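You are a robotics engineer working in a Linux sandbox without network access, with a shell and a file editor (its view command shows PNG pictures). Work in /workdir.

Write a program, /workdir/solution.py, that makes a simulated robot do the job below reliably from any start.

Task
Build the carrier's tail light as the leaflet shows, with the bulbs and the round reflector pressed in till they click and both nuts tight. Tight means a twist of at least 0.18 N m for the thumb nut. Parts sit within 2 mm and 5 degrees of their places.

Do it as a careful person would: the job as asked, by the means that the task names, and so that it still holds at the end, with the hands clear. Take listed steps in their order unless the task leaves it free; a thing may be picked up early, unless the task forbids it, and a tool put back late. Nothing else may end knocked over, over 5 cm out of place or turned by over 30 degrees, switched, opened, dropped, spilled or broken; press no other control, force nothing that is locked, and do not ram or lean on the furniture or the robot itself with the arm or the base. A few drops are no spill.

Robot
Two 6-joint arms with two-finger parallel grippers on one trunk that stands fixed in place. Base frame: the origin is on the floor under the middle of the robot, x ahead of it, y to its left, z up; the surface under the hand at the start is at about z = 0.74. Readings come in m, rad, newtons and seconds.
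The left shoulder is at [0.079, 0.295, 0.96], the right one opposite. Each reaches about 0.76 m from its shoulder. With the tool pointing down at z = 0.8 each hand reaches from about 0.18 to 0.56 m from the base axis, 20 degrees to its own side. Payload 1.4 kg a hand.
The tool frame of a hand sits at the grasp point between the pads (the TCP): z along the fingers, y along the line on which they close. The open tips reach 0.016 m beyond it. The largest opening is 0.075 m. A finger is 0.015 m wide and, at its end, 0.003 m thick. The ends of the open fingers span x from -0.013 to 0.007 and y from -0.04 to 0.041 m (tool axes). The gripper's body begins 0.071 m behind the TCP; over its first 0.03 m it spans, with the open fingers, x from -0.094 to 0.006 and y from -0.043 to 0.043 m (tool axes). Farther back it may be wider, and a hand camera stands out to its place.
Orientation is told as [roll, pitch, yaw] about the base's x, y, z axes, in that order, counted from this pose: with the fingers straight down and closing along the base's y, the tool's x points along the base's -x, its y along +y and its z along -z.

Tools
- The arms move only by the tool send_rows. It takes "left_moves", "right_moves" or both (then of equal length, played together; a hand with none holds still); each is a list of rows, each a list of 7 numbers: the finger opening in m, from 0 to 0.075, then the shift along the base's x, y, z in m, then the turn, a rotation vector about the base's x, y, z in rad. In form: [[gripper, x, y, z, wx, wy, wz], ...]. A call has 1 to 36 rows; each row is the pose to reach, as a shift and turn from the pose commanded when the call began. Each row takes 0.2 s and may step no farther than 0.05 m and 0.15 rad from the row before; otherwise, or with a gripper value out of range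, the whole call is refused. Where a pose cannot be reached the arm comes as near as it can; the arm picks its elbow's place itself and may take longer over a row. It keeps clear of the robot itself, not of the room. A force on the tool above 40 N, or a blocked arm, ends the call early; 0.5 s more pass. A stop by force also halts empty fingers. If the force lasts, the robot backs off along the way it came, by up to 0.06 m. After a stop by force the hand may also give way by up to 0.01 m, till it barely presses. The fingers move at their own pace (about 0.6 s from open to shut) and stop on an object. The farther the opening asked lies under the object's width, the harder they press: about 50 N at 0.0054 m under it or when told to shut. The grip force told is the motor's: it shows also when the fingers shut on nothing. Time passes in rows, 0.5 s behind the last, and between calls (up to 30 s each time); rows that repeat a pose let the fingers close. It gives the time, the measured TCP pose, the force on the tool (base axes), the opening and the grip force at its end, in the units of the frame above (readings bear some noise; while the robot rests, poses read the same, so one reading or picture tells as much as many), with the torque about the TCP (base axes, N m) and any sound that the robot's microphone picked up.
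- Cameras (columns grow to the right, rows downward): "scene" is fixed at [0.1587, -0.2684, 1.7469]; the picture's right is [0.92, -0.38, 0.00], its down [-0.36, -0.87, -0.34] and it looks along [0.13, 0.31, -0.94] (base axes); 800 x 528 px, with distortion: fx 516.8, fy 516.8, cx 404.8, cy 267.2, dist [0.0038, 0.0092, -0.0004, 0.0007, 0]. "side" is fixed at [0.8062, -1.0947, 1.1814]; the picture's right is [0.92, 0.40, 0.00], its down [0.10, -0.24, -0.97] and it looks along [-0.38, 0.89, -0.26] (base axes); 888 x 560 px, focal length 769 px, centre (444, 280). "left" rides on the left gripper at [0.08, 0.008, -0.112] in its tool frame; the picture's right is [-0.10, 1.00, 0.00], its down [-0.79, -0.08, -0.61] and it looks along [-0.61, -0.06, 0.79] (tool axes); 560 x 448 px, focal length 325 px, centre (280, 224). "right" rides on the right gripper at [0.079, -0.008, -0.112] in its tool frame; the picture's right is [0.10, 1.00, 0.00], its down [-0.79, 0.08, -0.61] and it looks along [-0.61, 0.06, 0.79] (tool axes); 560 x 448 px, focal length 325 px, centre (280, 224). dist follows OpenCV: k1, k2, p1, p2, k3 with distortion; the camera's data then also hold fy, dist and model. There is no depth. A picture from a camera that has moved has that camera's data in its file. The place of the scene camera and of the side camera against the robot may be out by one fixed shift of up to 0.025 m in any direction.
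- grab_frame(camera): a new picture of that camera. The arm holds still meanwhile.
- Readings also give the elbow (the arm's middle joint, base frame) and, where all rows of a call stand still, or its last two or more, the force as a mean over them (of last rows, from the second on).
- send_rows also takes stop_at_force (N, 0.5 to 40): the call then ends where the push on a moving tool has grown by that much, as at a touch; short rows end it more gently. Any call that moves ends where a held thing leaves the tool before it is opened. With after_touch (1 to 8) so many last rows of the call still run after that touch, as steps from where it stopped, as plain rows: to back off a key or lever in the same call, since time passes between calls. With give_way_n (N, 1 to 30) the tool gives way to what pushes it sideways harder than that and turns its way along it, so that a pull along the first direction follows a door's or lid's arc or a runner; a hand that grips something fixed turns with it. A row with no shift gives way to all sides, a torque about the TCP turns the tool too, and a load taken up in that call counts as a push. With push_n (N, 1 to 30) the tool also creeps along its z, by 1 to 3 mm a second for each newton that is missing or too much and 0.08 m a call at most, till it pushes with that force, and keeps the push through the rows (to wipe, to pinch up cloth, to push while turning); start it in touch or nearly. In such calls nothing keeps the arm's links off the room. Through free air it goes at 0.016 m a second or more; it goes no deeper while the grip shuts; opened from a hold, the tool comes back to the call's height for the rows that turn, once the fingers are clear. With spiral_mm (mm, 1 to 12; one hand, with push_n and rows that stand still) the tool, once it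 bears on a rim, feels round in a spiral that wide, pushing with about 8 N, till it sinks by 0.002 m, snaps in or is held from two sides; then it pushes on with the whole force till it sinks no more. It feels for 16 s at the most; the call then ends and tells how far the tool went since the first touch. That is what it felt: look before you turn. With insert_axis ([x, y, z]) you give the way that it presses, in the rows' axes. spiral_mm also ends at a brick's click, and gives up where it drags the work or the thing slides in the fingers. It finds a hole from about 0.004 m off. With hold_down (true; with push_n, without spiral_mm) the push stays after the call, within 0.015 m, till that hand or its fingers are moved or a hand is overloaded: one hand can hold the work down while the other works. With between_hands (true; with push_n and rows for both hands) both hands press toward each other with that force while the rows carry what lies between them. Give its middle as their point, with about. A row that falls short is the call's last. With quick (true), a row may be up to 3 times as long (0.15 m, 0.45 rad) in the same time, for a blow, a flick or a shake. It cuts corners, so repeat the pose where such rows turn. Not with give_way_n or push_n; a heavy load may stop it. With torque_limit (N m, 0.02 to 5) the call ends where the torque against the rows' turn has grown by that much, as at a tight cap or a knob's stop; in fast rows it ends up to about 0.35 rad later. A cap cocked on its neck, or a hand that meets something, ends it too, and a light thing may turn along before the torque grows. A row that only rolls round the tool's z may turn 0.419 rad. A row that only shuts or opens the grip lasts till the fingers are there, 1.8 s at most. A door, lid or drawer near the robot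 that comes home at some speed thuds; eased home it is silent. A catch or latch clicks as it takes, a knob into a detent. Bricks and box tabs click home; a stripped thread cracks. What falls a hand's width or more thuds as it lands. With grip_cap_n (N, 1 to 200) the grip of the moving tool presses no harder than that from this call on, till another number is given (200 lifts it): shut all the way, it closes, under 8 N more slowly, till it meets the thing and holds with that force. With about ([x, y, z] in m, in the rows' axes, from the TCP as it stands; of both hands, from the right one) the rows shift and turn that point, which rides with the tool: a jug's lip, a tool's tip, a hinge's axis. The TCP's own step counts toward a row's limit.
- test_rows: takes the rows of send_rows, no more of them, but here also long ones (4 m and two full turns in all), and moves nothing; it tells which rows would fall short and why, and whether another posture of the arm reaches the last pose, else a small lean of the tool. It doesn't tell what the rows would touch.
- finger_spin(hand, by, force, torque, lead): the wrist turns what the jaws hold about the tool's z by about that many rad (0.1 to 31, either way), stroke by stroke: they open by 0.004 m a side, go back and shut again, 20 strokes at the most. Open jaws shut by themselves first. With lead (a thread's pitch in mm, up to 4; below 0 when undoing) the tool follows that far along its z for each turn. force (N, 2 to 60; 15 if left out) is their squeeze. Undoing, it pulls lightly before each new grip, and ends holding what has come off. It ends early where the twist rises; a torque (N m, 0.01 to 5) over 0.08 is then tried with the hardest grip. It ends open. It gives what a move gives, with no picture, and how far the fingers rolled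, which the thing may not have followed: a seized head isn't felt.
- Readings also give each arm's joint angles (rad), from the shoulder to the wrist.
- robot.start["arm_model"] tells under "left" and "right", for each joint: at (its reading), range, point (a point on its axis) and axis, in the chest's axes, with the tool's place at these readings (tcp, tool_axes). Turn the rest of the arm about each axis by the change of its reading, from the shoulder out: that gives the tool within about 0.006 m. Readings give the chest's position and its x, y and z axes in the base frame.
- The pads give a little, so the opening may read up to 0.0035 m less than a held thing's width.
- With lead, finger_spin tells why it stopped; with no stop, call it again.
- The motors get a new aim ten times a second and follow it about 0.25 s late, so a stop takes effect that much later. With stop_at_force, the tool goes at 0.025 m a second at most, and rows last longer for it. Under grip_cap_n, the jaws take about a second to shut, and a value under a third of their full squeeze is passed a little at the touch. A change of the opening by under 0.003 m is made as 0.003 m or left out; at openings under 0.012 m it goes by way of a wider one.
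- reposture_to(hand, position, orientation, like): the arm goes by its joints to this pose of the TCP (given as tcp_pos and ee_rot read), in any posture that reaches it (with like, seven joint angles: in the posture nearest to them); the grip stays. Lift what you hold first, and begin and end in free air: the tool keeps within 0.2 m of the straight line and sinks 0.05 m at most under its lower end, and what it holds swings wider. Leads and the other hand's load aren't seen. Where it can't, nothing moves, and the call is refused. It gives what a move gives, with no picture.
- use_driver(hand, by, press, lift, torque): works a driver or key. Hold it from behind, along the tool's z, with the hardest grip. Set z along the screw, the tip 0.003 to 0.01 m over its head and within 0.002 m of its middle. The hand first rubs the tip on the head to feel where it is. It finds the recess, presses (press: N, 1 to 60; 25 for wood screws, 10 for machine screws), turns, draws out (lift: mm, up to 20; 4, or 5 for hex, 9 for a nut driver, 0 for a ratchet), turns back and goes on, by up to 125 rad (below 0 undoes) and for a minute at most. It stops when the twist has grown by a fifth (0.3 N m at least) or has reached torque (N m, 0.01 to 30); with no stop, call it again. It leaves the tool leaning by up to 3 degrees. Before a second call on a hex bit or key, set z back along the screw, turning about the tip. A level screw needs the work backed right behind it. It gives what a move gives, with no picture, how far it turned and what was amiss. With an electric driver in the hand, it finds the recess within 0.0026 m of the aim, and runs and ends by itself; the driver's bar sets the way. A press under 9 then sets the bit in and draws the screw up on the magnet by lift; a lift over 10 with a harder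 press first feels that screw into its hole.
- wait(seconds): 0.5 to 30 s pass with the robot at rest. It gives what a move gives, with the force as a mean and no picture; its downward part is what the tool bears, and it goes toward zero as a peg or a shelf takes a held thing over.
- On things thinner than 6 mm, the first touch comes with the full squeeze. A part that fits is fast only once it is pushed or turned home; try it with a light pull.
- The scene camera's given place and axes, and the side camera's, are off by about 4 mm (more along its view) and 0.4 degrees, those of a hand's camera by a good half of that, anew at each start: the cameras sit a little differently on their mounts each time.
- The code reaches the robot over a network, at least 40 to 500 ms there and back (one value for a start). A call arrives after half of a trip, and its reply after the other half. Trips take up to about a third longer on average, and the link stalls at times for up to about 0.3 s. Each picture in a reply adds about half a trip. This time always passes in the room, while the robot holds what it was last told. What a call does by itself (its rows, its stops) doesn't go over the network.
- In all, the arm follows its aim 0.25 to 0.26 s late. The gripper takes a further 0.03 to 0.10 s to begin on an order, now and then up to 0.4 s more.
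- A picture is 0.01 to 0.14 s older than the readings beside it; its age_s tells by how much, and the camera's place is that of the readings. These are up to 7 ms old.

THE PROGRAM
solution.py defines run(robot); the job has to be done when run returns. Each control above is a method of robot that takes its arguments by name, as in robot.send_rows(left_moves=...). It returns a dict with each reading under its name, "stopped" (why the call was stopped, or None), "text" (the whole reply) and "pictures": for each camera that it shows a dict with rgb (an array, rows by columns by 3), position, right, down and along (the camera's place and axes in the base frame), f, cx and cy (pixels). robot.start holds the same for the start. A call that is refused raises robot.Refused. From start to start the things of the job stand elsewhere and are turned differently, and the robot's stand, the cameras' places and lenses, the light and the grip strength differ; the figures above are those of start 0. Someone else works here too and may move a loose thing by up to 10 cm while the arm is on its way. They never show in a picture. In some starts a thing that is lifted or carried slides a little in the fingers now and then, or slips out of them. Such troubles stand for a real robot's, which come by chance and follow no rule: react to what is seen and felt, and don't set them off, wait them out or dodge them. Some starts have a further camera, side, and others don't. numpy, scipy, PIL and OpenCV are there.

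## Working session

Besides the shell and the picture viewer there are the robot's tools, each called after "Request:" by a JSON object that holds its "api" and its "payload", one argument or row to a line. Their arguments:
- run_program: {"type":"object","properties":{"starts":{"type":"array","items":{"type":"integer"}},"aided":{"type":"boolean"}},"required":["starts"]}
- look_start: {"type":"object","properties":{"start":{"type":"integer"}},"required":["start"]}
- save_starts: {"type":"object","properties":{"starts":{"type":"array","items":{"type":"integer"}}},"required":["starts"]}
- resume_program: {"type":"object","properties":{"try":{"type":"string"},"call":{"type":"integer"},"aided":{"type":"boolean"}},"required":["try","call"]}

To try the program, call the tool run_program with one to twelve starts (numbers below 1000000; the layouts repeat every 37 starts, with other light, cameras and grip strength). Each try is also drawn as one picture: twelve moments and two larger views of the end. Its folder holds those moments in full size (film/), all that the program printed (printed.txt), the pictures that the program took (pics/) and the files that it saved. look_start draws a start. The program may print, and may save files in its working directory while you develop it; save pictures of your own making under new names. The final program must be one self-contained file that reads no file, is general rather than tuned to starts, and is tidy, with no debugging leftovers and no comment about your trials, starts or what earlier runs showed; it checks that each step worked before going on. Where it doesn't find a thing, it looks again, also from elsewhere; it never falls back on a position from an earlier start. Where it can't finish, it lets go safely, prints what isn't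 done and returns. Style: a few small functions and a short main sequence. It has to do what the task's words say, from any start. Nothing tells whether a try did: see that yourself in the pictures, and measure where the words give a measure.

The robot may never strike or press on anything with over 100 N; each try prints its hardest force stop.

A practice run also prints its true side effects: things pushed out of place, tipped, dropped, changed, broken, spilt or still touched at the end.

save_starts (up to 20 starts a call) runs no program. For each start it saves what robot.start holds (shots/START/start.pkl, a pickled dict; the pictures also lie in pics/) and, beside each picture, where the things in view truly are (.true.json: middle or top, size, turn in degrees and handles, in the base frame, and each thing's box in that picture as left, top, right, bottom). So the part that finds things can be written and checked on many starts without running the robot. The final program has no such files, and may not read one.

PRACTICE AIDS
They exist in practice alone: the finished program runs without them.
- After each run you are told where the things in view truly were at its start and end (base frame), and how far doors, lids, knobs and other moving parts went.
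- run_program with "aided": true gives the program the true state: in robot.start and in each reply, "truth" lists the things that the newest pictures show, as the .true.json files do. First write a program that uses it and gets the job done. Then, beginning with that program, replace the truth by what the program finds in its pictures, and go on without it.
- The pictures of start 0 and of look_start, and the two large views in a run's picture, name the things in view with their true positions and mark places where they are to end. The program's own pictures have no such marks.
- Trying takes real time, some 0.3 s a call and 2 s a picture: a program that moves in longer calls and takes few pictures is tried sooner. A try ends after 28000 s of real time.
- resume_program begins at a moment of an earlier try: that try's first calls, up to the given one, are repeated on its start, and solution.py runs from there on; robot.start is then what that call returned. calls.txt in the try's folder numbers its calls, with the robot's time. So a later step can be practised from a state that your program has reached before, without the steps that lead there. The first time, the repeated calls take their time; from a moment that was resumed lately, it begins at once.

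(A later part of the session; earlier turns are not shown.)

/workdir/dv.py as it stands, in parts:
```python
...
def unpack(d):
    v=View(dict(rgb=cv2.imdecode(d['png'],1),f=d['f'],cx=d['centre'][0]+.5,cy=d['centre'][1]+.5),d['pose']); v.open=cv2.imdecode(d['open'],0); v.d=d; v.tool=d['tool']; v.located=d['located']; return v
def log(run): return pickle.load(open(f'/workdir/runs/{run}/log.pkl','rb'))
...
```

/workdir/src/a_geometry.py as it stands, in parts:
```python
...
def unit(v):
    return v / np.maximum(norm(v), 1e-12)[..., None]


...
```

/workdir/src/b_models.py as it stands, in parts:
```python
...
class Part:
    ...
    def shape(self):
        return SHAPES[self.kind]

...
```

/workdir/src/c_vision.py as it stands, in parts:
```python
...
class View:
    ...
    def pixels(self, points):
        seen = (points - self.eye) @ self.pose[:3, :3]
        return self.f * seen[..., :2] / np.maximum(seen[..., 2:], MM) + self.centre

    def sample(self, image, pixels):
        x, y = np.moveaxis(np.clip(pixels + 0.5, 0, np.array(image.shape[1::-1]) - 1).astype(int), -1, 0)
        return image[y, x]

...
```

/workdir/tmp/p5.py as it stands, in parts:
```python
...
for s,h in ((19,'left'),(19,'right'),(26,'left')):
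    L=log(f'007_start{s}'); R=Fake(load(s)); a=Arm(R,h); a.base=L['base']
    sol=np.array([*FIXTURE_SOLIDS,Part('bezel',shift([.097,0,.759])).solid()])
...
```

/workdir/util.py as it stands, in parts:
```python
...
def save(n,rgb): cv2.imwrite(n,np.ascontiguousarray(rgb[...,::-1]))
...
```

```bash
cd /workdir && cat src/c_vision.py
```

```text
from b_models import *


# ------------------------------------------------------------------ fitting models to pictures

class View:
    """A picture, the pose of its camera, and the pixels that nothing of the robot covers."""

    def __init__(self, picture, pose):
        self.rgb, self.f, self.pose = picture['rgb'], picture['f'], pose
        self.centre = np.array([picture['cx'], picture['cy']]) - 0.5
        if 'dist' in picture:
            lens = np.array([[self.f, 0, self.centre[0]], [0, picture.get('fy', self.f), self.centre[1]], Z])
            plain = lens.copy()
            plain[1, 1] = self.f
            self.rgb = cv2.undistort(self.rgb, lens, np.array(picture['dist'], float), None, plain)
        self.smooth = cv2.GaussianBlur(self.rgb, (0, 0), 0.8)
        self.open = np.zeros(self.rgb.shape[:2], np.uint8)
        self.open[4:-4, 4:-4] = 1

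    @property
    def eye(self):
        return self.pose[:3, 3]

    def pixels(self, points):
        seen = (points - self.eye) @ self.pose[:3, :3]
        return self.f * seen[..., :2] / np.maximum(seen[..., 2:], MM) + self.centre

    def sample(self, image, pixels):
        x, y = np.moveaxis(np.clip(pixels + 0.5, 0, np.array(image.shape[1::-1]) - 1).astype(int), -1, 0)
        return image[y, x]

    def sees(self, points):
        return self.sample(self.open, self.pixels(points)) > 0

    def cover(self, points):
        hull = cv2.convexHull(np.clip(self.pixels(points), -3000, 3000).astype(np.int32))
        cv2.fillConvexPoly(self.open, hull, 0)
        cv2.polylines(self.open, [hull], True, 0, 12)

    def project(self, points, directions):
        """The pixels of points on lines, and the unit normals of those lines in the picture."""
        pixels = self.pixels(points)
        return pixels, unit(self.pixels(points + 0.1 * MM * directions) - pixels)[:, ::-1] * [1, -1]

    def match(self, points, directions, reach):
        """For each point on a line: how many pixels off the nearest strong edge lies, how far to
        trust that, and how that distance changes as the point shifts."""
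        if not len(points):
            return np.zeros(0), np.zeros(0), np.zeros((0, 3))
        pixels, normals = self.project(points, directions)
        steps = np.arange(-reach - 1.5, reach + 1.6, 0.5)
        colours = 0
        for aside in (-1.2, 0, 1.2):
            at = (pixels + aside * normals[:, ::-1] * [1, -1])[:, None] + steps[:, None] * normals[:, None]
            colours += cv2.remap(self.smooth, at.astype(np.float32), None, cv2.INTER_CUBIC) / 3
        steps, contrast = steps[2:-2], norm(colours[:, 4:] - colours[:, :-4])
        left, middle, right = contrast[:, :-2], contrast[:, 1:-1], contrast[:, 2:]
        peaks = (middle >= left) * (middle > right) * np.sqrt(middle) * np.exp(-(steps[1:-1] / reach) ** 2)
        best = np.arange(len(points)), peaks.argmax(1)
        a, b, c = left[best], middle[best], right[best]
        offsets = steps[1:-1][best[1]] + np.clip(0.25 * (a - c) / np.minimum(a - 2 * b + c, -1e-6), -0.5, 0.5)
        seen = (points - self.eye) @ self.pose[:3, :3]
        slopes = self.f / seen[:, 2:] * np.c_[normals, -dot(normals, seen[:, :2]) / seen[:, 2]]
        return offsets, np.clip((b - 6) / 30, 0, 1) * (peaks[best] > 0), slopes @ self.pose[:3, :3].T


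def adjust(prior, doubt, measure, reaches, start=None):
    """The pose that agrees best with a prior of this covariance and with the edges. measure(pose,
    reach) gives their offsets, weights and derivatives. Gives the pose, its covariance, and how much
    of the edges' length was found in place."""
    pose, firmness = prior if start is None else start, inverse(doubt)
    for reach in reaches:
        offsets, trust, slopes = measure(pose, reach)
        step = np.zeros(6)
        for _ in range(4):
            weighted = slopes.T * trust / (1 + ((offsets - slopes @ step) / (0.35 * reach)) ** 2) / 0.5
            spread = inverse(weighted @ slopes + firmness)
            step = spread @ (weighted @ offsets + firmness @ between(pose, prior))
        pose = nudge(pose, step)
    return pose, spread, np.sqrt(trust) * (abs(offsets - slopes @ step) < 1)


def fixture_lines(view, solids):
    points, directions = silhouette(FIXTURE_EDGES, view.eye)
    seen = view.sees(points)
    seen[seen] = ~hidden(points[seen], view.eye, solids)
    return points[seen], directions[seen]


def edge_maps(view, blur):
    """For each of eight directions, how much more edge there is along it than across it."""
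    image = cv2.GaussianBlur(view.rgb.astype(np.float32), (0, 0), 1.0)
    gx, gy = cv2.Sobel(image, -1, 1, 0) / 8, cv2.Sobel(image, -1, 0, 1) / 8
    xx, xy, yy = (cv2.transform(a * b, np.ones((1, 3))) for a, b in ((gx, gx), (gx, gy), (gy, gy)))
    scale = view.open / (xx + yy + 25)
    maps = [cv2.GaussianBlur(((xx - yy) * np.cos(a) + 2 * xy * np.sin(a)) * scale, (0, 0), blur)
            for a in np.arange(8) * np.pi / 4]
    return (np.dstack(maps) * 100).astype(np.int8)


def direction_index(normals):
    return np.round(np.arctan2(normals[:, 1], normals[:, 0]) * 8 / np.pi).astype(int) % 8


def rough_cameras(view, doubt, span=48):
    """A few poses of the camera, drawn by its covariance and then panned, that put the board's edges
    near those in the picture."""
    maps = np.pad(edge_maps(view, 2.5), ((span, span), (span, span), (0, 0))).transpose(2, 0, 1).copy()
    given, options = view.pose, []
    points, directions = (rows[::2] for rows in silhouette(FIXTURE_EDGES, view.eye))
    for step in np.random.default_rng(0).multivariate_normal(np.zeros(6), 1.5 * doubt, 200):
        view.pose = nudge(given, step)
        seen = view.sees(points)
        pixels, normals = view.project(points[seen], directions[seen])
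        score = np.zeros((span + 1, span + 1), np.int32)
        for (x, y), k in zip(pixels.round().astype(int), direction_index(normals)):
            score += maps[k, y:y + 2 * span + 1:2, x:x + 2 * span + 1:2]
        y, x = np.array(np.unravel_index(score.argmax(), score.shape)) * 2 - span
        options.append((score.max(), view.pose @ turn(np.array([y, -x, 0]) / view.f / 1.1)))
    view.pose = given
    return [pose for _, pose in sorted(options, key=lambda option: -option[0])[:5]]


def locate_camera(view, doubt, solids):
    """Corrects the view's pose by the board's edges. Gives the covariance, or None if they don't fit."""
    prior = view.pose
    rough = np.trace(doubt[3:, 3:]) + np.trace(doubt[:3, :3]) / 0.25 ** 2 > 0.035 ** 2

    def measure(pose, reach):
        view.pose = pose
        points, directions = fixture_lines(view, solids)
        offsets, trust, slopes = view.match(points, directions, reach)
        return offsets, trust, -np.c_[slopes, np.cross(points - view.eye, slopes)]

    if rough:
        fits = [adjust(prior, doubt, measure, (9, 7, 5, 4, 3, 2, 2), start) for start in rough_cameras(view, doubt)]
    else:
        fits = [adjust(prior, doubt, measure, (6, 4, 3, 2))]
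    pose, spread, view.found = max(fits, key=lambda fit: fit[2].sum())
    good = view.found.sum() > (100 if rough else 25) and view.found.mean() > (0.66 if rough else 0.6)
    view.pose = pose if good else prior
    return spread if good else None


def fit_part(part, views, doubt, solids=None, reaches=(5, 3, 2, 2)):
    """The part moved to fit the views, and the share of its lines that each view shows in place."""
    lift = shift(part.shape.height / 2 * Z)
    owners = []

    def measure(centre, reach):
        trial, rows = part.at(centre @ inverse(lift)), []
        owners.clear()
        for k, view in enumerate(views):
            points, directions = trial.lines(view.eye)
            if solids is not None:
                seen = view.sees(points) & ~hidden(points, view.eye, solids)
                points, directions = points[seen], directions[seen]
            offsets, trust, slopes = view.match(points, directions, reach)
            rows.append((offsets, trust, np.c_[slopes, np.cross(points - trial.middle, slopes)]))
            owners.extend([k] * len(points))
        return map(np.concatenate, zip(*rows))

    centre, _, found = adjust(part.pose @ lift, doubt, measure, reaches)
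    shares = np.bincount(owners, found, len(views)) / np.maximum(np.bincount(owners, None, len(views)), 20)
    return part.at(centre @ inverse(lift)), shares


def doubt_of(mm, degrees):
    return np.diag(np.r_[np.ones(3) * mm * MM, np.ones(3) * degrees * DEG] ** 2)


def camera_pose(picture):
    pose = shift(picture['position'])
    pose[:3, :3] = Rotation.from_matrix(np.c_[picture['right'], picture['down'], picture['along']]).as_matrix()
    return pose


def grid(xs, ys, z):
    return np.array(list(itertools.product(xs, ys, [z])))


def find_board(picture):
    """The robot's base in the board's frame, from a picture of the fixed camera."""
    view = View(picture, camera_pose(picture))
    red, _, blue = np.moveaxis(view.smooth.astype(np.float32), -1, 0)
    warmth = (red - blue) / (red + blue + 20)
    wood = np.clip((warmth - np.median(warmth)) * 10, 0, 1)
    maps = edge_maps(view, 2.0) / np.float32(100)
    edges = FIXTURE_EDGES[(FIXTURE_EDGES[:, 9] > 0) | (FIXTURE_EDGES[:, 2] == BOARD)][::5]
    inside = grid((-0.17, -0.11, -0.05, 0.053), np.linspace(-0.31, 0.31, 10), BOARD)
    outside = np.vstack([grid((-0.02, 0.02, -0.21, 0.155), np.linspace(-0.17, 0.17, 7), BOARD),
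                         grid(np.linspace(-0.17, 0.12, 6), (-0.345, 0.345), BOARD)])
    places, options = grid(np.arange(0.25, 0.7, 0.005), np.arange(-0.25, 0.25, 0.005), 0), []
    for spin in turn(Z, np.arange(-15, 16, 3) * DEG):
        ways = direction_index(view.project(carry(spin, edges[:, :3]) + 0.45 * X, carry(spin, edges[:, 3:6]))[1])
        cues = [(maps[..., k], point, 1) for k, point in zip(ways, edges[:, :3])]
        cues += [(wood, point, 1) for point in inside] + [(wood, point, -1) for point in outside]
        score = sum(sign * view.sample(image, view.pixels(places + carry(spin, point))) for image, point, sign in cues)
        options.append((score.max(), shift(places[score.argmax()]) @ spin))
    return inverse(max(options, key=lambda option: option[0])[1])
```

```bash
cd /workdir && cat src/d_arm.py src/e_bench.py
```

```text
from c_vision import *


# ------------------------------------------------------------------ one arm, calibrated as it goes

WIDE = 0.075
# How the true joint angles differ from their readings: joint, cause, expected size and its spread (mrad).
JOINT_ERRORS = [(1, 'zero', 3, 4), (2, 'zero', 1.5, 3), (3, 'zero', 0, 45), (4, 'zero', 0, 35), (5, 'zero', 0, 45),
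                (1, 'load', 1.0, 0.3), (2, 'load', 1.4, 0.4), (3, 'load', 5.7, 1.5), (4, 'load', 0.6, 0.4),
                (3, 'slack', 2.3, 0.8), (4, 'slack', 2.8, 0.8), (3, 'angle', -0.8, 1), (4, 'angle', -2.3, 1),
                (0, 'way', -1.9, 0.5), (4, 'way', -1, 0.4)]
FIRST_DOUBT = np.diag(np.r_[18, 18, 6, 6, 8, 15, 2.5, 2.5, 3, 3, 3, 3, [error[3] for error in JOINT_ERRORS]] * MM) ** 2
JOINT_NOISE = np.array([1.3, 0.7, 0.7, 0.8, 0.8, 0.8]) * MM
FRICTION = np.array([3.0, 6.0, 6.0, 3.5, 2.5, 3.0]) * MM


class Arm:
    """Knows where its tool truly is. Its unknowns (the place of its shoulder, its camera's mount,
    the errors of its joints) are learnt from each picture of the board by a Kalman filter."""

    def __init__(self, robot, name):
        self.robot, self.name, self.side = robot, name, SIDES[name]
        self.base = np.eye(4)
        self.reply, self.opening = robot.start, WIDE
        self.mount = inverse(self.reading()) @ camera_pose(robot.start['pictures'][name])
        self.errors = np.r_[0, 0, 0, 0, -20, 0, np.zeros(6), [error[2] for error in JOINT_ERRORS]] * MM
        self.doubt = FIRST_DOUBT
        self.q, self.lag, self.way = joints(self.reading(), self.side), np.zeros(6), np.zeros(6)

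    def read(self, what):
        return np.array(self.reply[f'{self.name}_{what}'])

    def reading(self):
        roll, pitch, yaw = self.read('ee_rot')
        return shift(self.read('tcp_pos')) @ turn(Z, yaw) @ turn(Y, pitch) @ turn(X, roll) @ DOWN

    def _causes(self, q):
        """How much each of the joint errors turns each joint."""
        poses = links(q, self.side)
        places, axes = poses[:6, :3, 3], np.einsum('kij,kj->ki', poses[:6, :3, :3], JOINT_AXES)
        masses = [(1, 1.0, places[1:3].mean(0)), (2, 0.8, places[2:4].mean(0)), (3, 0.4, places[4]),
                  (5, 0.8, carry(poses[6], np.array([-0.044, 0, -0.11]))[0])]
        load = sum(dot(np.cross(at - places, -9.8 * kg * Z), axes) * (np.arange(6) <= link) for link, kg, at in masses)
        causes = {'zero': np.ones(6), 'load': load, 'slack': np.tanh(10 * load), 'angle': q, 'way': self.way}
        return np.array([np.eye(6)[joint] * causes[cause][joint] for joint, cause, _, _ in JOINT_ERRORS]).T

    def _stand(self):
        shoulder = shift(SHOULDER * [1, self.side, 1])
        return nudge(self.base @ shoulder, self.errors[:6]) @ inverse(shoulder)

    def _links(self):
        return self._stand() @ links(self.q + self._causes(self.q) @ self.errors[12:], self.side)

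    def tool(self):
        return self._links()[6]

    def predict(self, path):
        """Where the tool truly is at these joint readings."""
        error = self._causes(path[-1]) @ self.errors[12:]
        return self._stand() @ np.array([links(q + error, self.side)[6] for q in path])

    def camera(self):
        """The camera's pose in the tool's frame."""
        return nudge(self.mount, self.errors[6:12])

    def solve(self, tools):
        """The joint readings at which the tool has these poses; for many at once, to a degree or so."""
        true = joints(inverse(self._stand()) @ tools, self.side)
        q = true - self._causes(self.q) @ self.errors[12:]
        if q.ndim == 1:
            q = true - self._causes(q) @ self.errors[12:]
        q[..., 2] *= true[..., 2] > 0
        return q

    def look(self, solids, held=None):
        """A picture with its camera's true pose; view.located tells whether the board confirmed it."""
        poses = self._links()
        tool, prior = poses[6], poses[6] @ self.camera()
        view = View(self.robot.grab_frame(camera=self.name)['pictures'][self.name], prior)
        width = self.read('grip_width')
        for points in (finger_points(width, 1), finger_points(width, -1), BODY_POINTS + 10 * MM * Z):
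            view.cover(carry(tool, points))
        if held:
            view.cover(held.at(tool @ held.pose).lines(view.eye)[0])

        def spins(axes, about):
            return np.c_[np.cross(axes, view.eye - about), axes].T

        by_joint = spins(np.einsum('kij,kj->ki', poses[:6, :3, :3], JOINT_AXES), poses[:6, :3, 3])
        by_mount = np.kron(np.eye(2), tool[:3, :3])
        effect = np.c_[np.eye(6)[:, :3], spins(np.eye(3), poses[0, :3, 3]), by_mount, by_joint @ self._causes(self.q)]
        noise = (by_joint * JOINT_NOISE ** 2) @ by_joint.T + doubt_of(0.3, 0.05)
        for known in (self.doubt, self.doubt + 0.15 * FIRST_DOUBT):
            doubt = effect @ known @ effect.T + noise
            spread = locate_camera(view, doubt, solids)
            view.located = spread is not None
            if view.located:
                gain = known @ effect.T @ inverse(doubt)
                self.errors = self.errors + gain @ between(prior, view.pose)
                self.doubt = known - gain @ (doubt - spread) @ gain.T
                break
        view.tool = view.pose @ inverse(self.camera())
        return view

    def note(self, reply, aim=None):
        """Takes in the readings after a call that aimed the joints at aim."""
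        self.reply, before = reply, self.q
        self.q = joints(self.reading(), self.side)
        self.way = np.clip(self.way + (self.q - before) / (3 * MM), -1, 1)
        self.lag = np.zeros(6) if aim is None or reply['stopped'] else np.clip(aim - self.q, -FRICTION, FRICTION)
        return reply

    def send(self, path, **options):
        """Plays the joint angles in path as rows; the last reply of the robot."""
        for first in range(0, len(path), 36):
            part, now = path[first:first + 36], links(self.q + self.lag, self.side)[6]
            rows = [[self.opening, *map(float, between(now, links(q, self.side)[6]))] for q in part]
            reply = self.note(self.robot.send_rows(**{f'{self.name}_moves': rows}, **options), part[-1])
            if reply['stopped'] or options:
                return reply
            for _ in range(4):
                before = self.q
                if abs(part[-1] - before).max() > 0.025:
                    self.note(self.robot.wait(seconds=0.5), part[-1])
                if abs(self.q - before).max() < 0.004:
                    break
        return reply

    def route(self, stops, pace=1.0):
        """Joint angles, a row apart, from here through the stops, a little past the last against friction."""
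        stops = np.array([self.q + self.lag, *stops])
        last = stops[-1] - (stops[-2] if len(stops) > 2 else self.q)
        stops[-1] += FRICTION * np.tanh(last / (1.5 * MM))
        dense = np.vstack([np.linspace(a, b, 12, endpoint=False) for a, b in zip(stops, stops[1:])] + [stops[-1]])
        tools = [links(q, self.side)[6] for q in dense]
        steps = np.array([between(a, b) for a, b in zip(tools, tools[1:])])
        sizes = [norm(steps[:, :3]) / 0.042, norm(steps[:, 3:]) / 0.13, abs(np.diff(dense, axis=0)).max(1) / 0.14]
        rows = np.r_[0, np.cumsum(np.max(sizes, 0) / pace + 1e-9)]
        marks = np.linspace(0, rows[-1], int(rows[-1]) + 2)[1:]
        return np.array([np.interp(marks, rows, joint) for joint in dense.T]).T

    def move(self, *tools, pace=1.0, **options):
        return self.send(self.route([self.solve(tool) for tool in tools], pace), **options)

    def grip(self, opening, rows=3, **options):
        self.opening = float(np.clip(opening, 0, WIDE))
        self.send([self.q + self.lag] * rows, **options)
        return float(self.read('grip_width'))
from d_arm import *


# ------------------------------------------------------------------ the bench: what stands where, and moving about it

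class Trouble(Exception):
    """A step did not go as meant."""


def leaflet_solid(x, y, yaw, half_width):
    """The leaning leaflet, by the middle of its foot."""
    return [x + 0.08 * np.cos(yaw), y + 0.08 * np.sin(yaw), 0.08, half_width, yaw, 0, TABLE + 0.16, 2.0]


class Bench:
    def __init__(self, robot):
        self.robot = robot
        self.arms = [Arm(robot, name) for name in SIDES]
        self.arm = None
        self.parts, self.held = [], None
        self.room = [block(-2, 2, -2, 2, TABLE)]
        self.leaflet = leaflet_solid(0.17, 0, 0, 0.35)

    def start(self):
        """Clears the fixed camera's view, finds the board and calibrates both arms on it."""
        for arm in self.arms:
            arm.send(arm.route([self.home(arm)]))
        base = find_board(self.robot.grab_frame(camera='scene')['pictures']['scene'])
        beam = carry(base, 0 * X)[0]
        self.room.append([beam[0], beam[1], 0.165, 0.42, np.arctan2(*base[1::-1, 0]), 0, 0.875, 0])
        for arm in self.arms:
            arm.base = base

    def home(self, arm):
        return joints(shift([0.26, 0.47 * arm.side, 0.99]) @ turn(Z, 0.5 * arm.side) @ DOWN, arm.side)

    def solids(self, without=None):
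        return np.array([*FIXTURE_SOLIDS, *(part.solid() for part in self.parts if part is not without)])

    def clearance(self, tools, balls, without=None):
        """For each tool pose, the least distance from the balls that ride with it to anything else."""
        points = carry(tools, balls[:, :3])
        solids = np.array([*self.solids(without), *self.room, self.leaflet])
        low, high = points.reshape(-1, 3).min(0), points.reshape(-1, 3).max(0)
        near = distance(np.r_[(low + high)[:2] / 2, low[2]], solids) < norm((high - low)[:2]) / 2 + 0.08
        near[-len(self.room) - 1:] = True
        return (distance(points, solids[near]).min(-1) - balls[:, 3]).min(-1)

    def use(self, arm):
        """Makes this the arm at work, once the other is out of its way."""
        if self.arm not in (arm, None):
            self.travel(self.arm.predict([self.home(self.arm)])[0])
        self.arm = arm

    def travel(self, goal):
        """Takes the tool to goal through free air, over whatever is in the way."""
        arm, balls = self.arm, hand_balls(self.arm.opening)
        here, options = arm.tool(), []
        need = min(25 * MM, self.clearance(np.array([here, goal]), balls).min() - MM)

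        def raised(tool, height):
            inward = unit((carry(arm.base, SHOULDER * [1, arm.side, 1])[0] - tool[:3, 3]) * [1, 1, 0])
            rise = max(height - tool[2, 3], 0)
            tools = shift(rise * (Z + np.outer([0, 0.3, 0.6, 1, 1.5], inward))) @ tool
            usable = (joint_room(arm.solve(tools)) > 0) & (self.clearance(tools, balls) >= need)
            return [tools[usable.argmax()]] if rise and usable.any() else []

        for height in (0, 0.84, 0.87, 0.91, 0.96, 1.02):
            stops = [arm.solve(tool) for tool in (*raised(here, height), *raised(goal, height), goal)]
            path = np.vstack([np.linspace(a, b, 10) for a, b in zip([arm.q, *stops], stops)])
            options.append((self.clearance(arm.predict(path), balls).min(), stops))
            if options[-1][0] >= need:
                break
        if arm.send(arm.route(max(options, key=lambda option: option[0])[1]))['stopped']:
            raise Trouble(f'the {arm.name} arm met something on its way')

    def look(self):
        return self.arm.look(self.solids(self.held), self.held)

    def look_at(self, point, away, arms=None, unlike=()):
        """A view of the point from about that far, as steep as an arm can get it, and not from where
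        the views in unlike were taken."""
        leans = itertools.product(np.arange(-120, 121, 20), (-15, 0, 15, 30, 45), (-20, 0, 20))
        attitudes = np.array([turn(Z, a * DEG) @ turn(Y, -b * DEG) @ turn(X, c * DEG) @ DOWN for a, b, c in leans])
        options = []
        for arm in arms or self.arms:
            aim = carry(arm.camera(), away * unit(Z - 0.3 * Y))[0]
            tools = shift(point) @ attitudes @ shift(-aim)
            q, sight = arm.solve(tools), unit((tools @ arm.camera())[:, :3, 3] - point)
            cost = angle(sight, Z) + 0.2 * abs(q - arm.q).max(1) + 0.1 * abs(q[:, 5]) + 0.25 * (arm is not self.arm)
            for view in unlike:
                cost += 3 * np.maximum(0.45 - angle(sight, unit(view.eye - point)), 0)
            usable = np.flatnonzero((joint_room(q) > 0.06) & (q[:, 2] > 0.4))
            usable = usable[np.argsort(cost[usable])][:60]
            if len(usable):
                usable = usable[self.clearance(tools[usable], hand_balls(arm.opening)) > 25 * MM]
            options += [(cost[k], arm, tools[k]) for k in usable[:1]]
        if not options:
            return None
        _, arm, tool = min(options, key=lambda option: option[0])
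        self.use(arm)
        self.travel(tool)
        return self.look()

    def survey(self):
        """Views of the whole bench, each place in two or more."""
        views = []
        for arm in self.arms:
            places = [(-0.06, 0.09), (-0.18, 0.09), (-0.18, 0.29), (-0.06, 0.29), (0.06, 0.29), (0.18, 0.29),
                      (0.18, 0.09), (0.06, 0.09), (-0.06, 0.09)]
            views += [self.look_at(np.array([x, y * arm.side, BOARD]), 0.33, [arm]) for x, y in places][1:]
        return [view for view in views if view and view.located]
```

```bash
cd /workdir && cat dv.py dev/log.py dev/survey.py build.py py
```

```text
"""offline helpers for logs written by dev/log.py"""
import sys,glob,pickle,time; sys.path[:0]=['/workdir/src']
from util import save,truth,load
from util import grid as sheet
import importlib,os
for f in sorted(glob.glob('/workdir/src/[a-z]_*.py')): globals().update(vars(importlib.import_module(os.path.basename(f)[:-3])))
__name__='dv'
np.set_printoptions(precision=1,suppress=True,linewidth=200)
def unpack(d):
    v=View(dict(rgb=cv2.imdecode(d['png'],1),f=d['f'],cx=d['centre'][0]+.5,cy=d['centre'][1]+.5),d['pose']); v.open=cv2.imdecode(d['open'],0); v.d=d; v.tool=d['tool']; v.located=d['located']; return v
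def log(run): return pickle.load(open(f'/workdir/runs/{run}/log.pkl','rb'))
def dots(im,uv,c=(0,255,0),r=1.):
    for u in uv:
        if abs(u).max()<1e4: cv2.circle(im,tuple((u*8).round().astype(int)),int(8*r),c,-1,cv2.LINE_AA,3)
    return im
def close(v,c,half,parts=(),n=240,label='',fix=False):
    m=v.pixels(c); sc=n/(2*half*v.f/norm(v.eye-c)); A=np.array([[sc,0,n/2-sc*m[0]],[0,sc,n/2-sc*m[1]]]); im=cv2.warpAffine(v.rgb,A,(n,n),flags=cv2.INTER_CUBIC)
    if fix: dots(im,v.pixels(fixture_lines(v,FIXTURE_SOLIDS)[0])@A[:,:2].T+A[:,2],(255,0,255),1.2)
    for p,col in zip(parts,[(0,255,0),(0,200,255),(255,255,0)]*9): dots(im,v.pixels(p.lines(v.eye)[0])@A[:,:2].T+A[:,2],col,1.2)
    cv2.putText(im,str(label),(2,14),0,.45,(0,255,255)); return im
import pickle, time, traceback
np.set_printoptions(precision=1, suppress=True, linewidth=200)
VIEWS = []
_look = Arm.look
def look_logged(self, solids, held=None):
    prior = self.tool() @ self.camera()
    v = _look(self, solids, held)
    v.number = len(VIEWS)
    VIEWS.append(dict(png=cv2.imencode('.png', v.rgb)[1], open=cv2.imencode('.png', v.open)[1], f=v.f, centre=v.centre, pose=v.pose, tool=v.tool, located=v.located, arm=self.name, q=self.q, errors=self.errors, width=float(self.read('grip_width')), held=held and (held.kind, held.pose), prior=prior, clock=self.reply['clock']))
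    return v
Arm.look = look_logged
def dump(**kw): pickle.dump(dict(views=VIEWS, **kw), open('log.pkl', 'wb'))
def run(robot):
    b = Bench(robot)
    try:
        b.start()
        b.parts.append(Part('bezel', shift([0.097, 0, 0.759])))
        V = b.survey()
        b.use(b.arms[0])
        scene = robot.grab_frame(camera='scene')
        print(len(V), 'views', time.process_time(), [round(norm(between(v['prior'], v['pose'])[:3]) * 1e3, 1) if v['located'] else None for v in VIEWS])
    finally:
        dump(base=b.arms[0].base, scene={k: v for k, v in scene['pictures']['scene'].items()}, truth=scene.get('truth'))
"""build.py [extra.py ...]: joins src/*.py (and extras, for practice runs) into solution.py"""
import sys,glob,re
files=sorted(glob.glob('/workdir/src/[a-z]_*.py'))+sys.argv[1:]
out=[re.sub(r'^from [a-z]_\w+ import \*\n+','',open(f).read(),flags=re.M).rstrip('\n') for f in files]
open('/workdir/solution.py','w').write('\n\n\n'.join(out)+'\n')
#!/bin/bash
PYTHONPATH=/workdir:$PYTHONPATH OMP_NUM_THREADS=1 OPENBLAS_NUM_THREADS=1 exec python3 "$@"
```

View /workdir/start0/pics/000_scene.png

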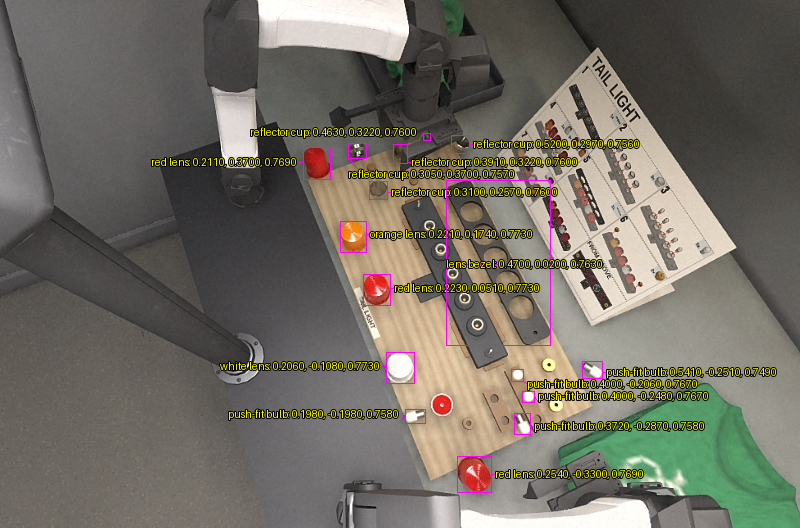

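```bash
cd /workdir && cat util.py tmp/c1.py tmp/p1.py && ./py - <<'E'
from dv import *
L=log('006_start0')
V=[unpack(d) for d in L['views']]
print(L['truth'])
save('tmp/a.png',sheet([v.rgb for v in V[1:9]+V[10:]],4))
E
```

```text
import pickle,json,cv2,numpy as np
def load(s): return pickle.load(open(f'/workdir/shots/{s}/start.pkl','rb'))
def truth(s):
    out={}
    import glob
    for f in glob.glob(f'/workdir/shots/{s}/pics/*.true.json'):
        for t in json.load(open(f))['things']:
            out[(t['name'],tuple(t['centre']))]=t
    return list(out.values())
def save(n,rgb): cv2.imwrite(n,np.ascontiguousarray(rgb[...,::-1]))
def grid(ims,nc):
    h=max(i.shape[0] for i in ims); w=max(i.shape[1] for i in ims)
    nr=(len(ims)+nc-1)//nc
    G=np.zeros((nr*h,nc*w,3),np.uint8)
    for k,i in enumerate(ims):
        if i.ndim==2: i=np.dstack([i]*3)
        G[k//nc*h:k//nc*h+i.shape[0],k%nc*w:k%nc*w+i.shape[1]]=i
    return G
def proj(p,P):
    P=np.asarray(P,float); d=P-np.asarray(p['position'])
    x=d@np.asarray(p['right']); y=d@np.asarray(p['down']); z=d@np.asarray(p['along'])
    x=x/z; y=y/z
    if 'dist' in p:
        k1,k2,p1,p2,k3=p['dist']; r2=x*x+y*y; g=1+k1*r2+k2*r2*r2+k3*r2**3
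        x,y=x*g+2*p1*x*y+p2*(r2+2*x*x), y*g+p1*(r2+2*y*y)+2*p2*x*y
    return np.stack([p['f']*x+p['cx'],p.get('fy',p['f'])*y+p['cy']],-1)
def ortho(p,x0,x1,y0,y1,z,res):
    X,Y=np.meshgrid(np.arange(x1,x0,-res),np.arange(y1,y0,-res),indexing='ij')
    uv=proj(p,np.stack([X,Y,0*X+z],-1)).astype(np.float32)
    return cv2.remap(p['rgb'],uv[...,0],uv[...,1],cv2.INTER_CUBIC)
from ba import *
p,V=pickle.load(open('tmp/ba.pkl','rb'))
def allviews():
    out=[]
    for s in (0,33,36):
        L=pickle.load(open(f'runs/004_start{s}/log.pkl','rb'))
        for v in V:
            if v[0]==s:
                l=[l for l in L if l['clock']==v[5]['clock']][0]; w=View(l['pictures'][v[1]],v[1]); w.pose=v[3]; w.s=s; w.o=v[4]+[.001,0,0]; out.append(w)
    return out
def crop(v,P,half=.028,n=240):
    d=P-v.pose[:3,3]; D=np.linalg.norm(d); z=d/D; x=np.cross(z,[0,0,1]); x/=np.linalg.norm(x); y=np.cross(z,x); k=np.linspace(-half,half,n)
    uv=v.uv(P+k[None,:,None]*x+k[:,None,None]*y).astype(np.float32); im=cv2.remap(v.rgb,uv[...,0],uv[...,1],cv2.INTER_CUBIC)
    cv2.putText(im,'%d %d'%(np.degrees(np.arccos(-z[2])),D*1e3),(2,14),0,.5,(0,255,255)); return im,np.degrees(np.arccos(-z[2])),D
if __name__=='__main__':
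    W=allviews(); ims=[]
    for s,P in [(0,(.31,.257,.76)),(0,(.305,.37,.757)),(0,(.463,-.212,.757)),(0,(.247,-.208,.757)),(36,(.608,-.27,.752)),(33,(.64,-.277,.748)),(36,(.305,-.24,.757))]:
        c=[crop(v,np.array(P)-v.o,n=200) for v in W if v.s==s and v.free(v.uv(np.array([P])-v.o))[0]]
        c=sorted(sorted(c,key=lambda c:c[2])[:12],key=lambda c:c[1]); c=[c[int(k)] for k in np.linspace(0,len(c)-1,8)] if c else []
        ims+=[x[0] for x in c]
    save('tmp/a.png',grid(ims,8))
import sys; sys.path[:0]=['src','tmp']
from util import *
from c1 import allviews,crop
from b_models import *
W=allviews()
def outl(sh,o,ax,eye):
    e=eye-o-ax*sh.height/2; P,t=sh.outline(int(round(angle(unit(e),ax)/DEG/2))*2); F=frame(o,ax,e); return carry(F,P),t@F[:3,:3].T
ims=[]
for k,s,P,ax in [('cup',0,(.31,.257,.749),Z),('lens',0,(.223,.051,.749),Z),('bulb',0,(.4,-.206,.749),Z),('nut',0,(.468,-.213,.749),Z),('reflector',0,(.247,-.208,.749),Z)]:
    sh=SHAPES[k]; V=[v for v in W if v.s==s and v.free(v.uv(np.array([P])-v.o))[0]]; o=np.array(P)-V[0].o; c=o+ax*sh.height/2
    V=sorted(sorted(V,key=lambda v:norm(v.pose[:3,3]-c))[:12],key=lambda v:angle(unit(v.pose[:3,3]-c),Z))
    for i in np.linspace(0,len(V)-1,5).astype(int):
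        v=V[i]; uv=v.uv(outl(sh,o,ax,v.pose[:3,3])[0]); m=v.uv(c); hf=int(max(sh.height,2*sh.radius)*.85*v.f/norm(v.pose[:3,3]-c)); sc=300/(2*hf)
        A=np.array([[sc,0,150-sc*m[0]],[0,sc,150-sc*m[1]]]); im=cv2.warpAffine(v.rgb,A,(300,300),flags=cv2.INTER_CUBIC)
        for u in uv@A[:,:2].T+A[:,2]: cv2.circle(im,tuple((u*8).round().astype(int)),12,(0,255,0),-1,cv2.LINE_AA,3)
        ims.append(im)
save('tmp/a.png',grid(ims,5))
[{'name': 'reflector cup', 'centre': [0.463, 0.322, 0.76], 'size': [0.038, 0.036, 0.022], 'yaw': -90.0, 'tilt': 0, 'foot_top_z': [0.749, 0.771]}, {'name': 'orange lens', 'centre': [0.221, 0.174, 0.773], 'size': [0.053, 0.05, 0.048], 'yaw': 143.0, 'tilt': 0, 'foot_top_z': [0.749, 0.797]}, {'name': 'reflector cup', 'centre': [0.52, 0.297, 0.756], 'size': [0.038, 0.036, 0.022], 'yaw': 88.0, 'tilt': 26, 'foot_top_z': [0.738, 0.774]}, {'name': 'red lens', 'centre': [0.223, 0.051, 0.773], 'size': [0.053, 0.05, 0.048], 'yaw': 91.0, 'tilt': 0, 'foot_top_z': [0.749, 0.797]}, {'name': 'reflector cup', 'centre': [0.391, 0.322, 0.76], 'size': [0.038, 0.036, 0.022], 'yaw': -90.0, 'tilt': 0, 'foot_top_z': [0.749, 0.771]}, {'name': 'red lens', 'centre': [0.254, -0.33, 0.769], 'size': [0.053, 0.05, 0.048], 'yaw': -54.0, 'tilt': 13, 'foot_top_z': [0.738, 0.8]}, {'name': 'reflector cup', 'centre': [0.31, 0.257, 0.76], 'size': [0.038, 0.036, 0.022], 'yaw': 57.0, 'tilt': 0, 'foot_top_z': [0.749, 0.771]}, {'name': 'white lens', 'centre': [0.206, -0.108, 0.773], 'size': [0.053, 0.05, 0.048], 'yaw': 121.0, 'tilt': 0, 'foot_top_z': [0.749, 0.797]}, {'name': 'reflector cup', 'centre': [0.305, 0.37, 0.757], 'size': [0.038, 0.036, 0.022], 'yaw': -161.0, 'tilt': 69, 'foot_top_z': [0.729, 0.785]}, {'name': 'red lens', 'centre': [0.211, 0.37, 0.769], 'size': [0.053, 0.05, 0.048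], 'yaw': 144.0, 'tilt': 13, 'foot_top_z': [0.737, 0.8]}, {'name': 'lens bezel', 'centre': [0.47, 0.02, 0.763], 'size': [0.366, 0.058, 0.009], 'yaw': -90.0, 'tilt': 0, 'foot_top_z': [0.759, 0.768]}, {'name': 'push-fit bulb', 'centre': [0.4, -0.206, 0.767], 'size': [0.019, 0.019, 0.036], 'yaw': -90.0, 'tilt': 0, 'foot_top_z': [0.749, 0.785]}, {'name': 'push-fit bulb', 'centre': [0.4, -0.248, 0.767], 'size': [0.019, 0.019, 0.036], 'yaw': -90.0, 'tilt': 0, 'foot_top_z': [0.749, 0.785]}, {'name': 'push-fit bulb', 'centre': [0.541, -0.251, 0.749], 'size': [0.019, 0.019, 0.036], 'yaw': 123.0, 'tilt': 90, 'foot_top_z': [0.74, 0.759]}, {'name': 'push-fit bulb', 'centre': [0.198, -0.198, 0.758], 'size': [0.019, 0.019, 0.036], 'yaw': -6.0, 'tilt': 90, 'foot_top_z': [0.749, 0.768]}, {'name': 'push-fit bulb', 'centre': [0.372, -0.287, 0.758], 'size': [0.019, 0.019, 0.036], 'yaw': 87.0, 'tilt': 90, 'foot_top_z': [0.749, 0.768]}]
```

View /workdir/tmp/a.png

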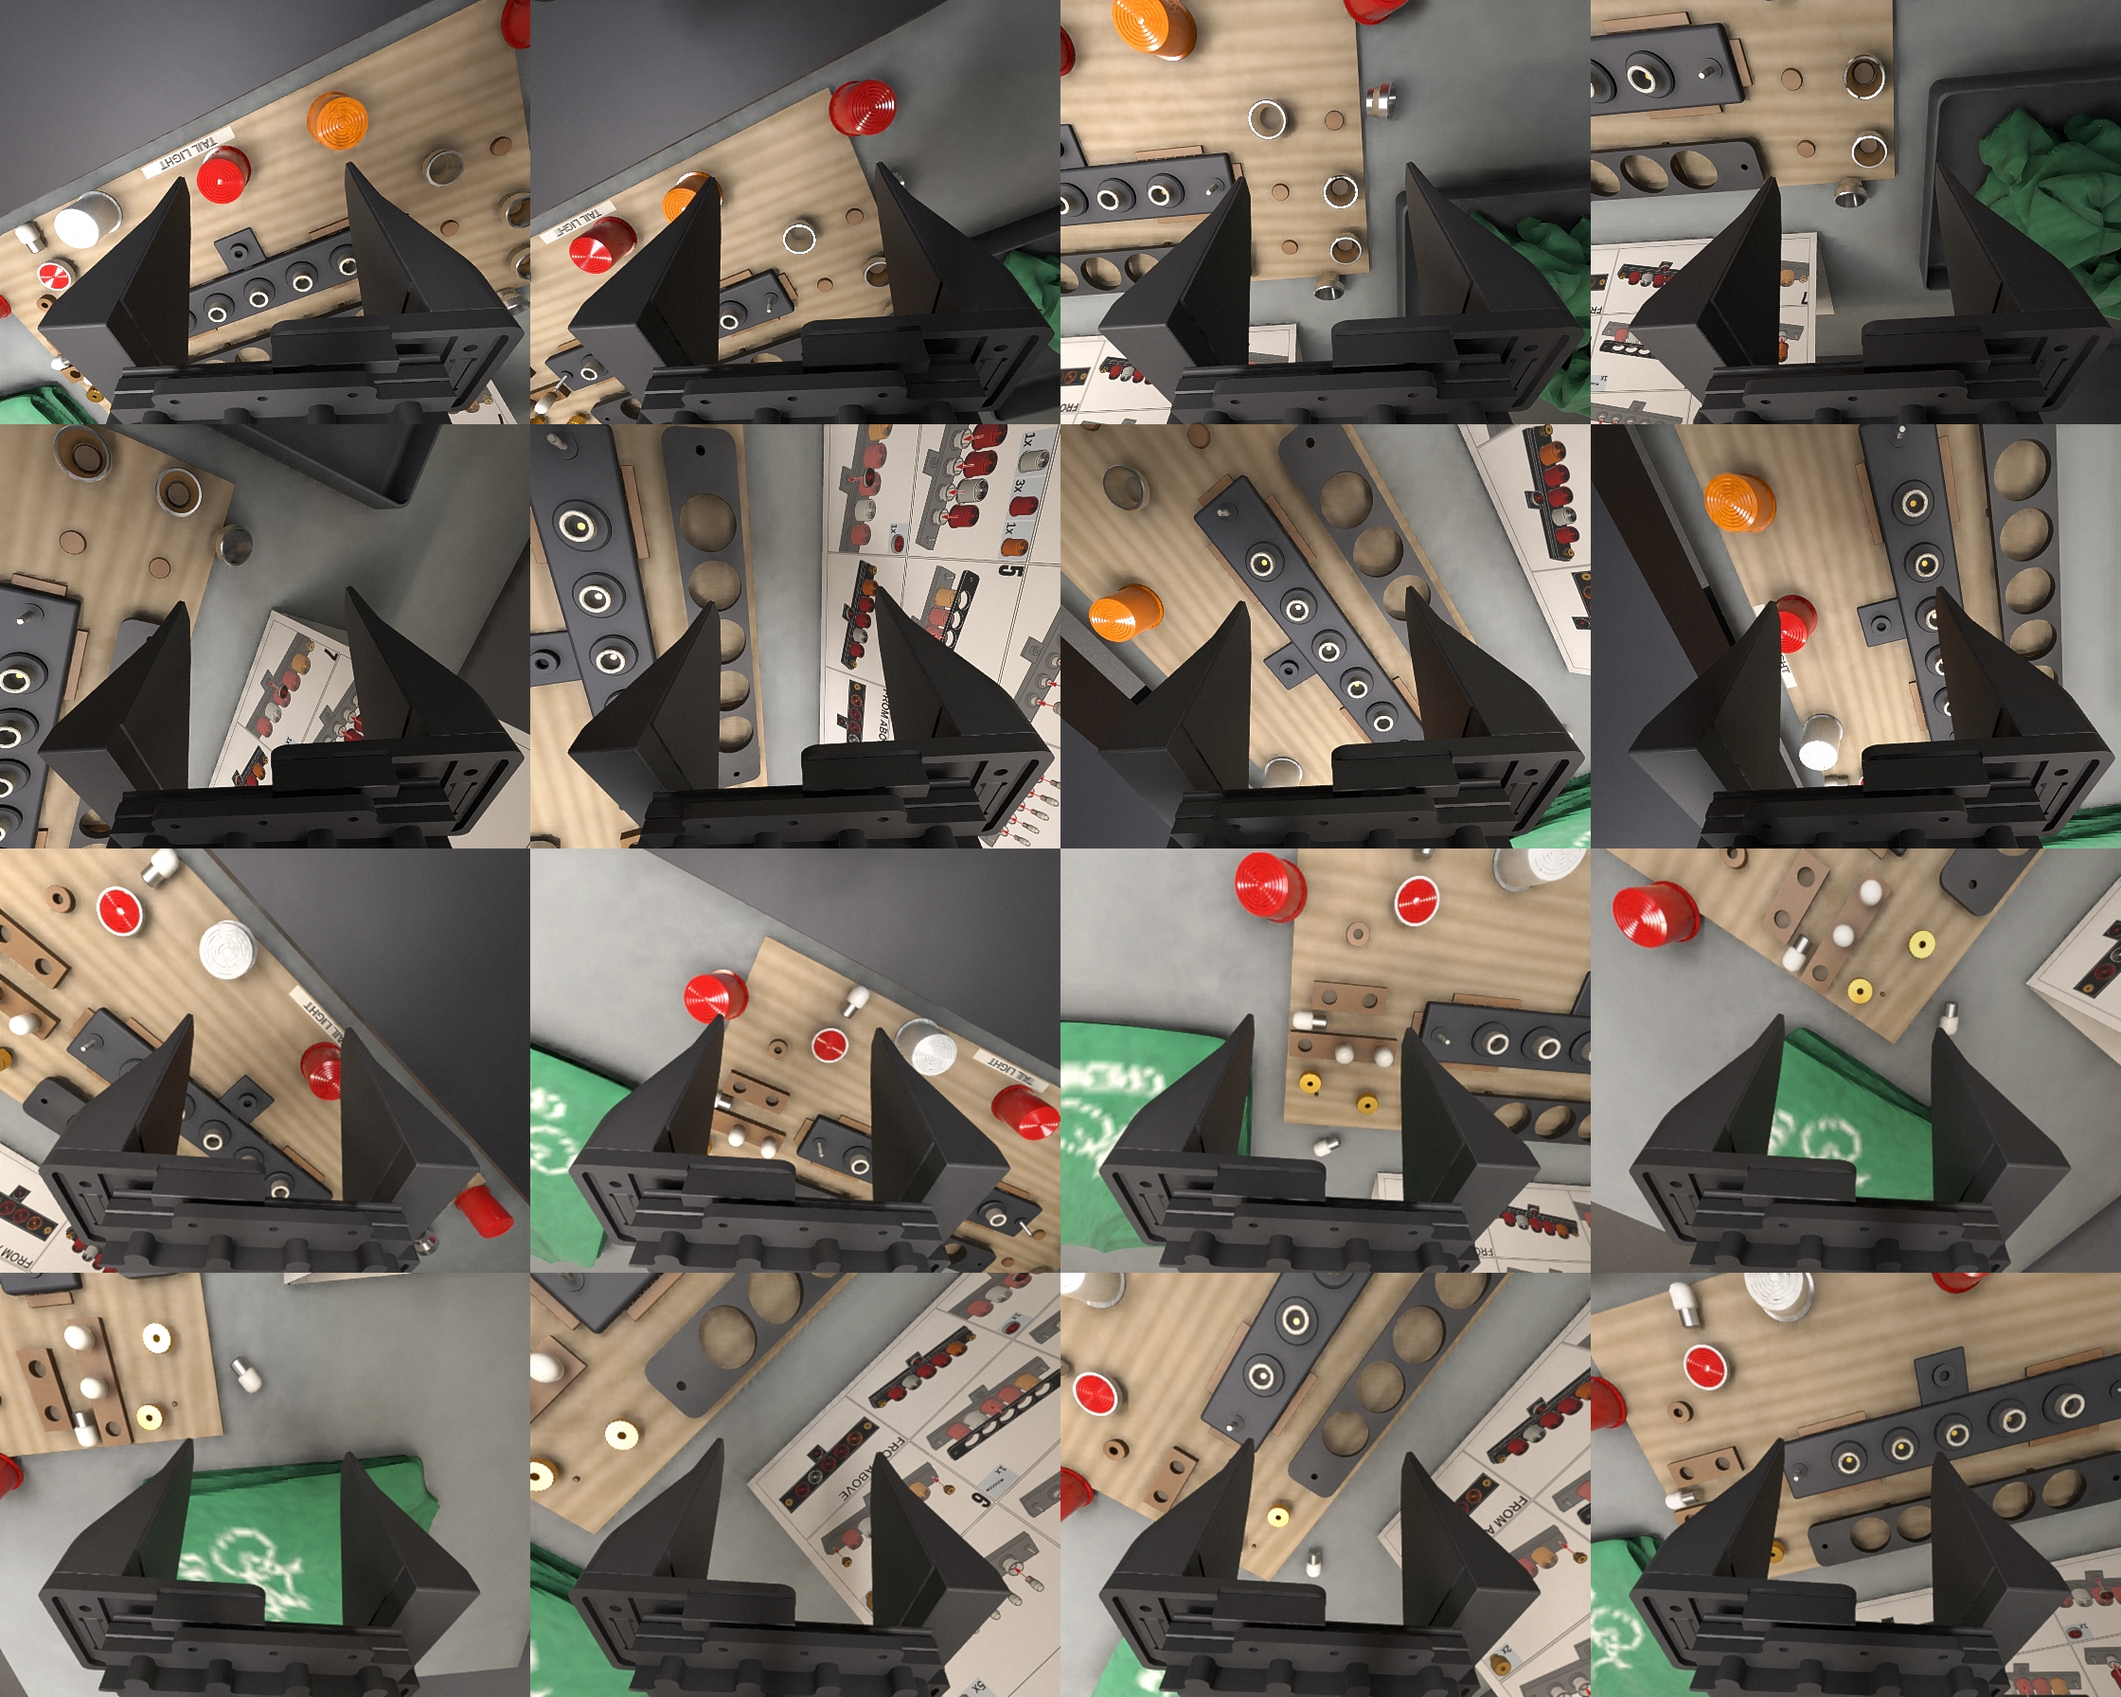

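```bash
cd /workdir && cat > tmp/q1.py <<'E'
from dv import *
ims=[]
for s in (1,6,13,19,20,26,27,29,33,34,36):
    L=log(f'007_start{s}')
    V=[unpack(d) for d in L['views'] if d['located']]
    # mosaic at z=.757
    xs=np.arange(.33,-.27,-.001); ys=np.arange(.45,-.45,-.001)
    P=np.stack(np.meshgrid(xs,ys,[.757],indexing='ij'),-1)[:,:,0]
    best=np.full(P.shape[:2],-9.); M=np.zeros(P.shape,np.uint8)
    for v in V:
        uv=v.pixels(P).astype(np.float32); ok=v.sample(v.open,uv)>0
        sc=np.where(ok,unit(v.eye-P)[...,2],-9); im=cv2.remap(v.rgb,uv,None,cv2.INTER_LINEAR)
        M[sc>best]=im[sc>best]; best=np.maximum(best,sc)
    cv2.putText(M,str(s),(5,25),0,.9,(0,255,255),2)
    ims.append(cv2.resize(M,None,fx=.75,fy=.75,interpolation=cv2.INTER_AREA))
save('tmp/a.png',sheet(ims,3))
E
./py tmp/q1.py
```

```text
(no output)
```

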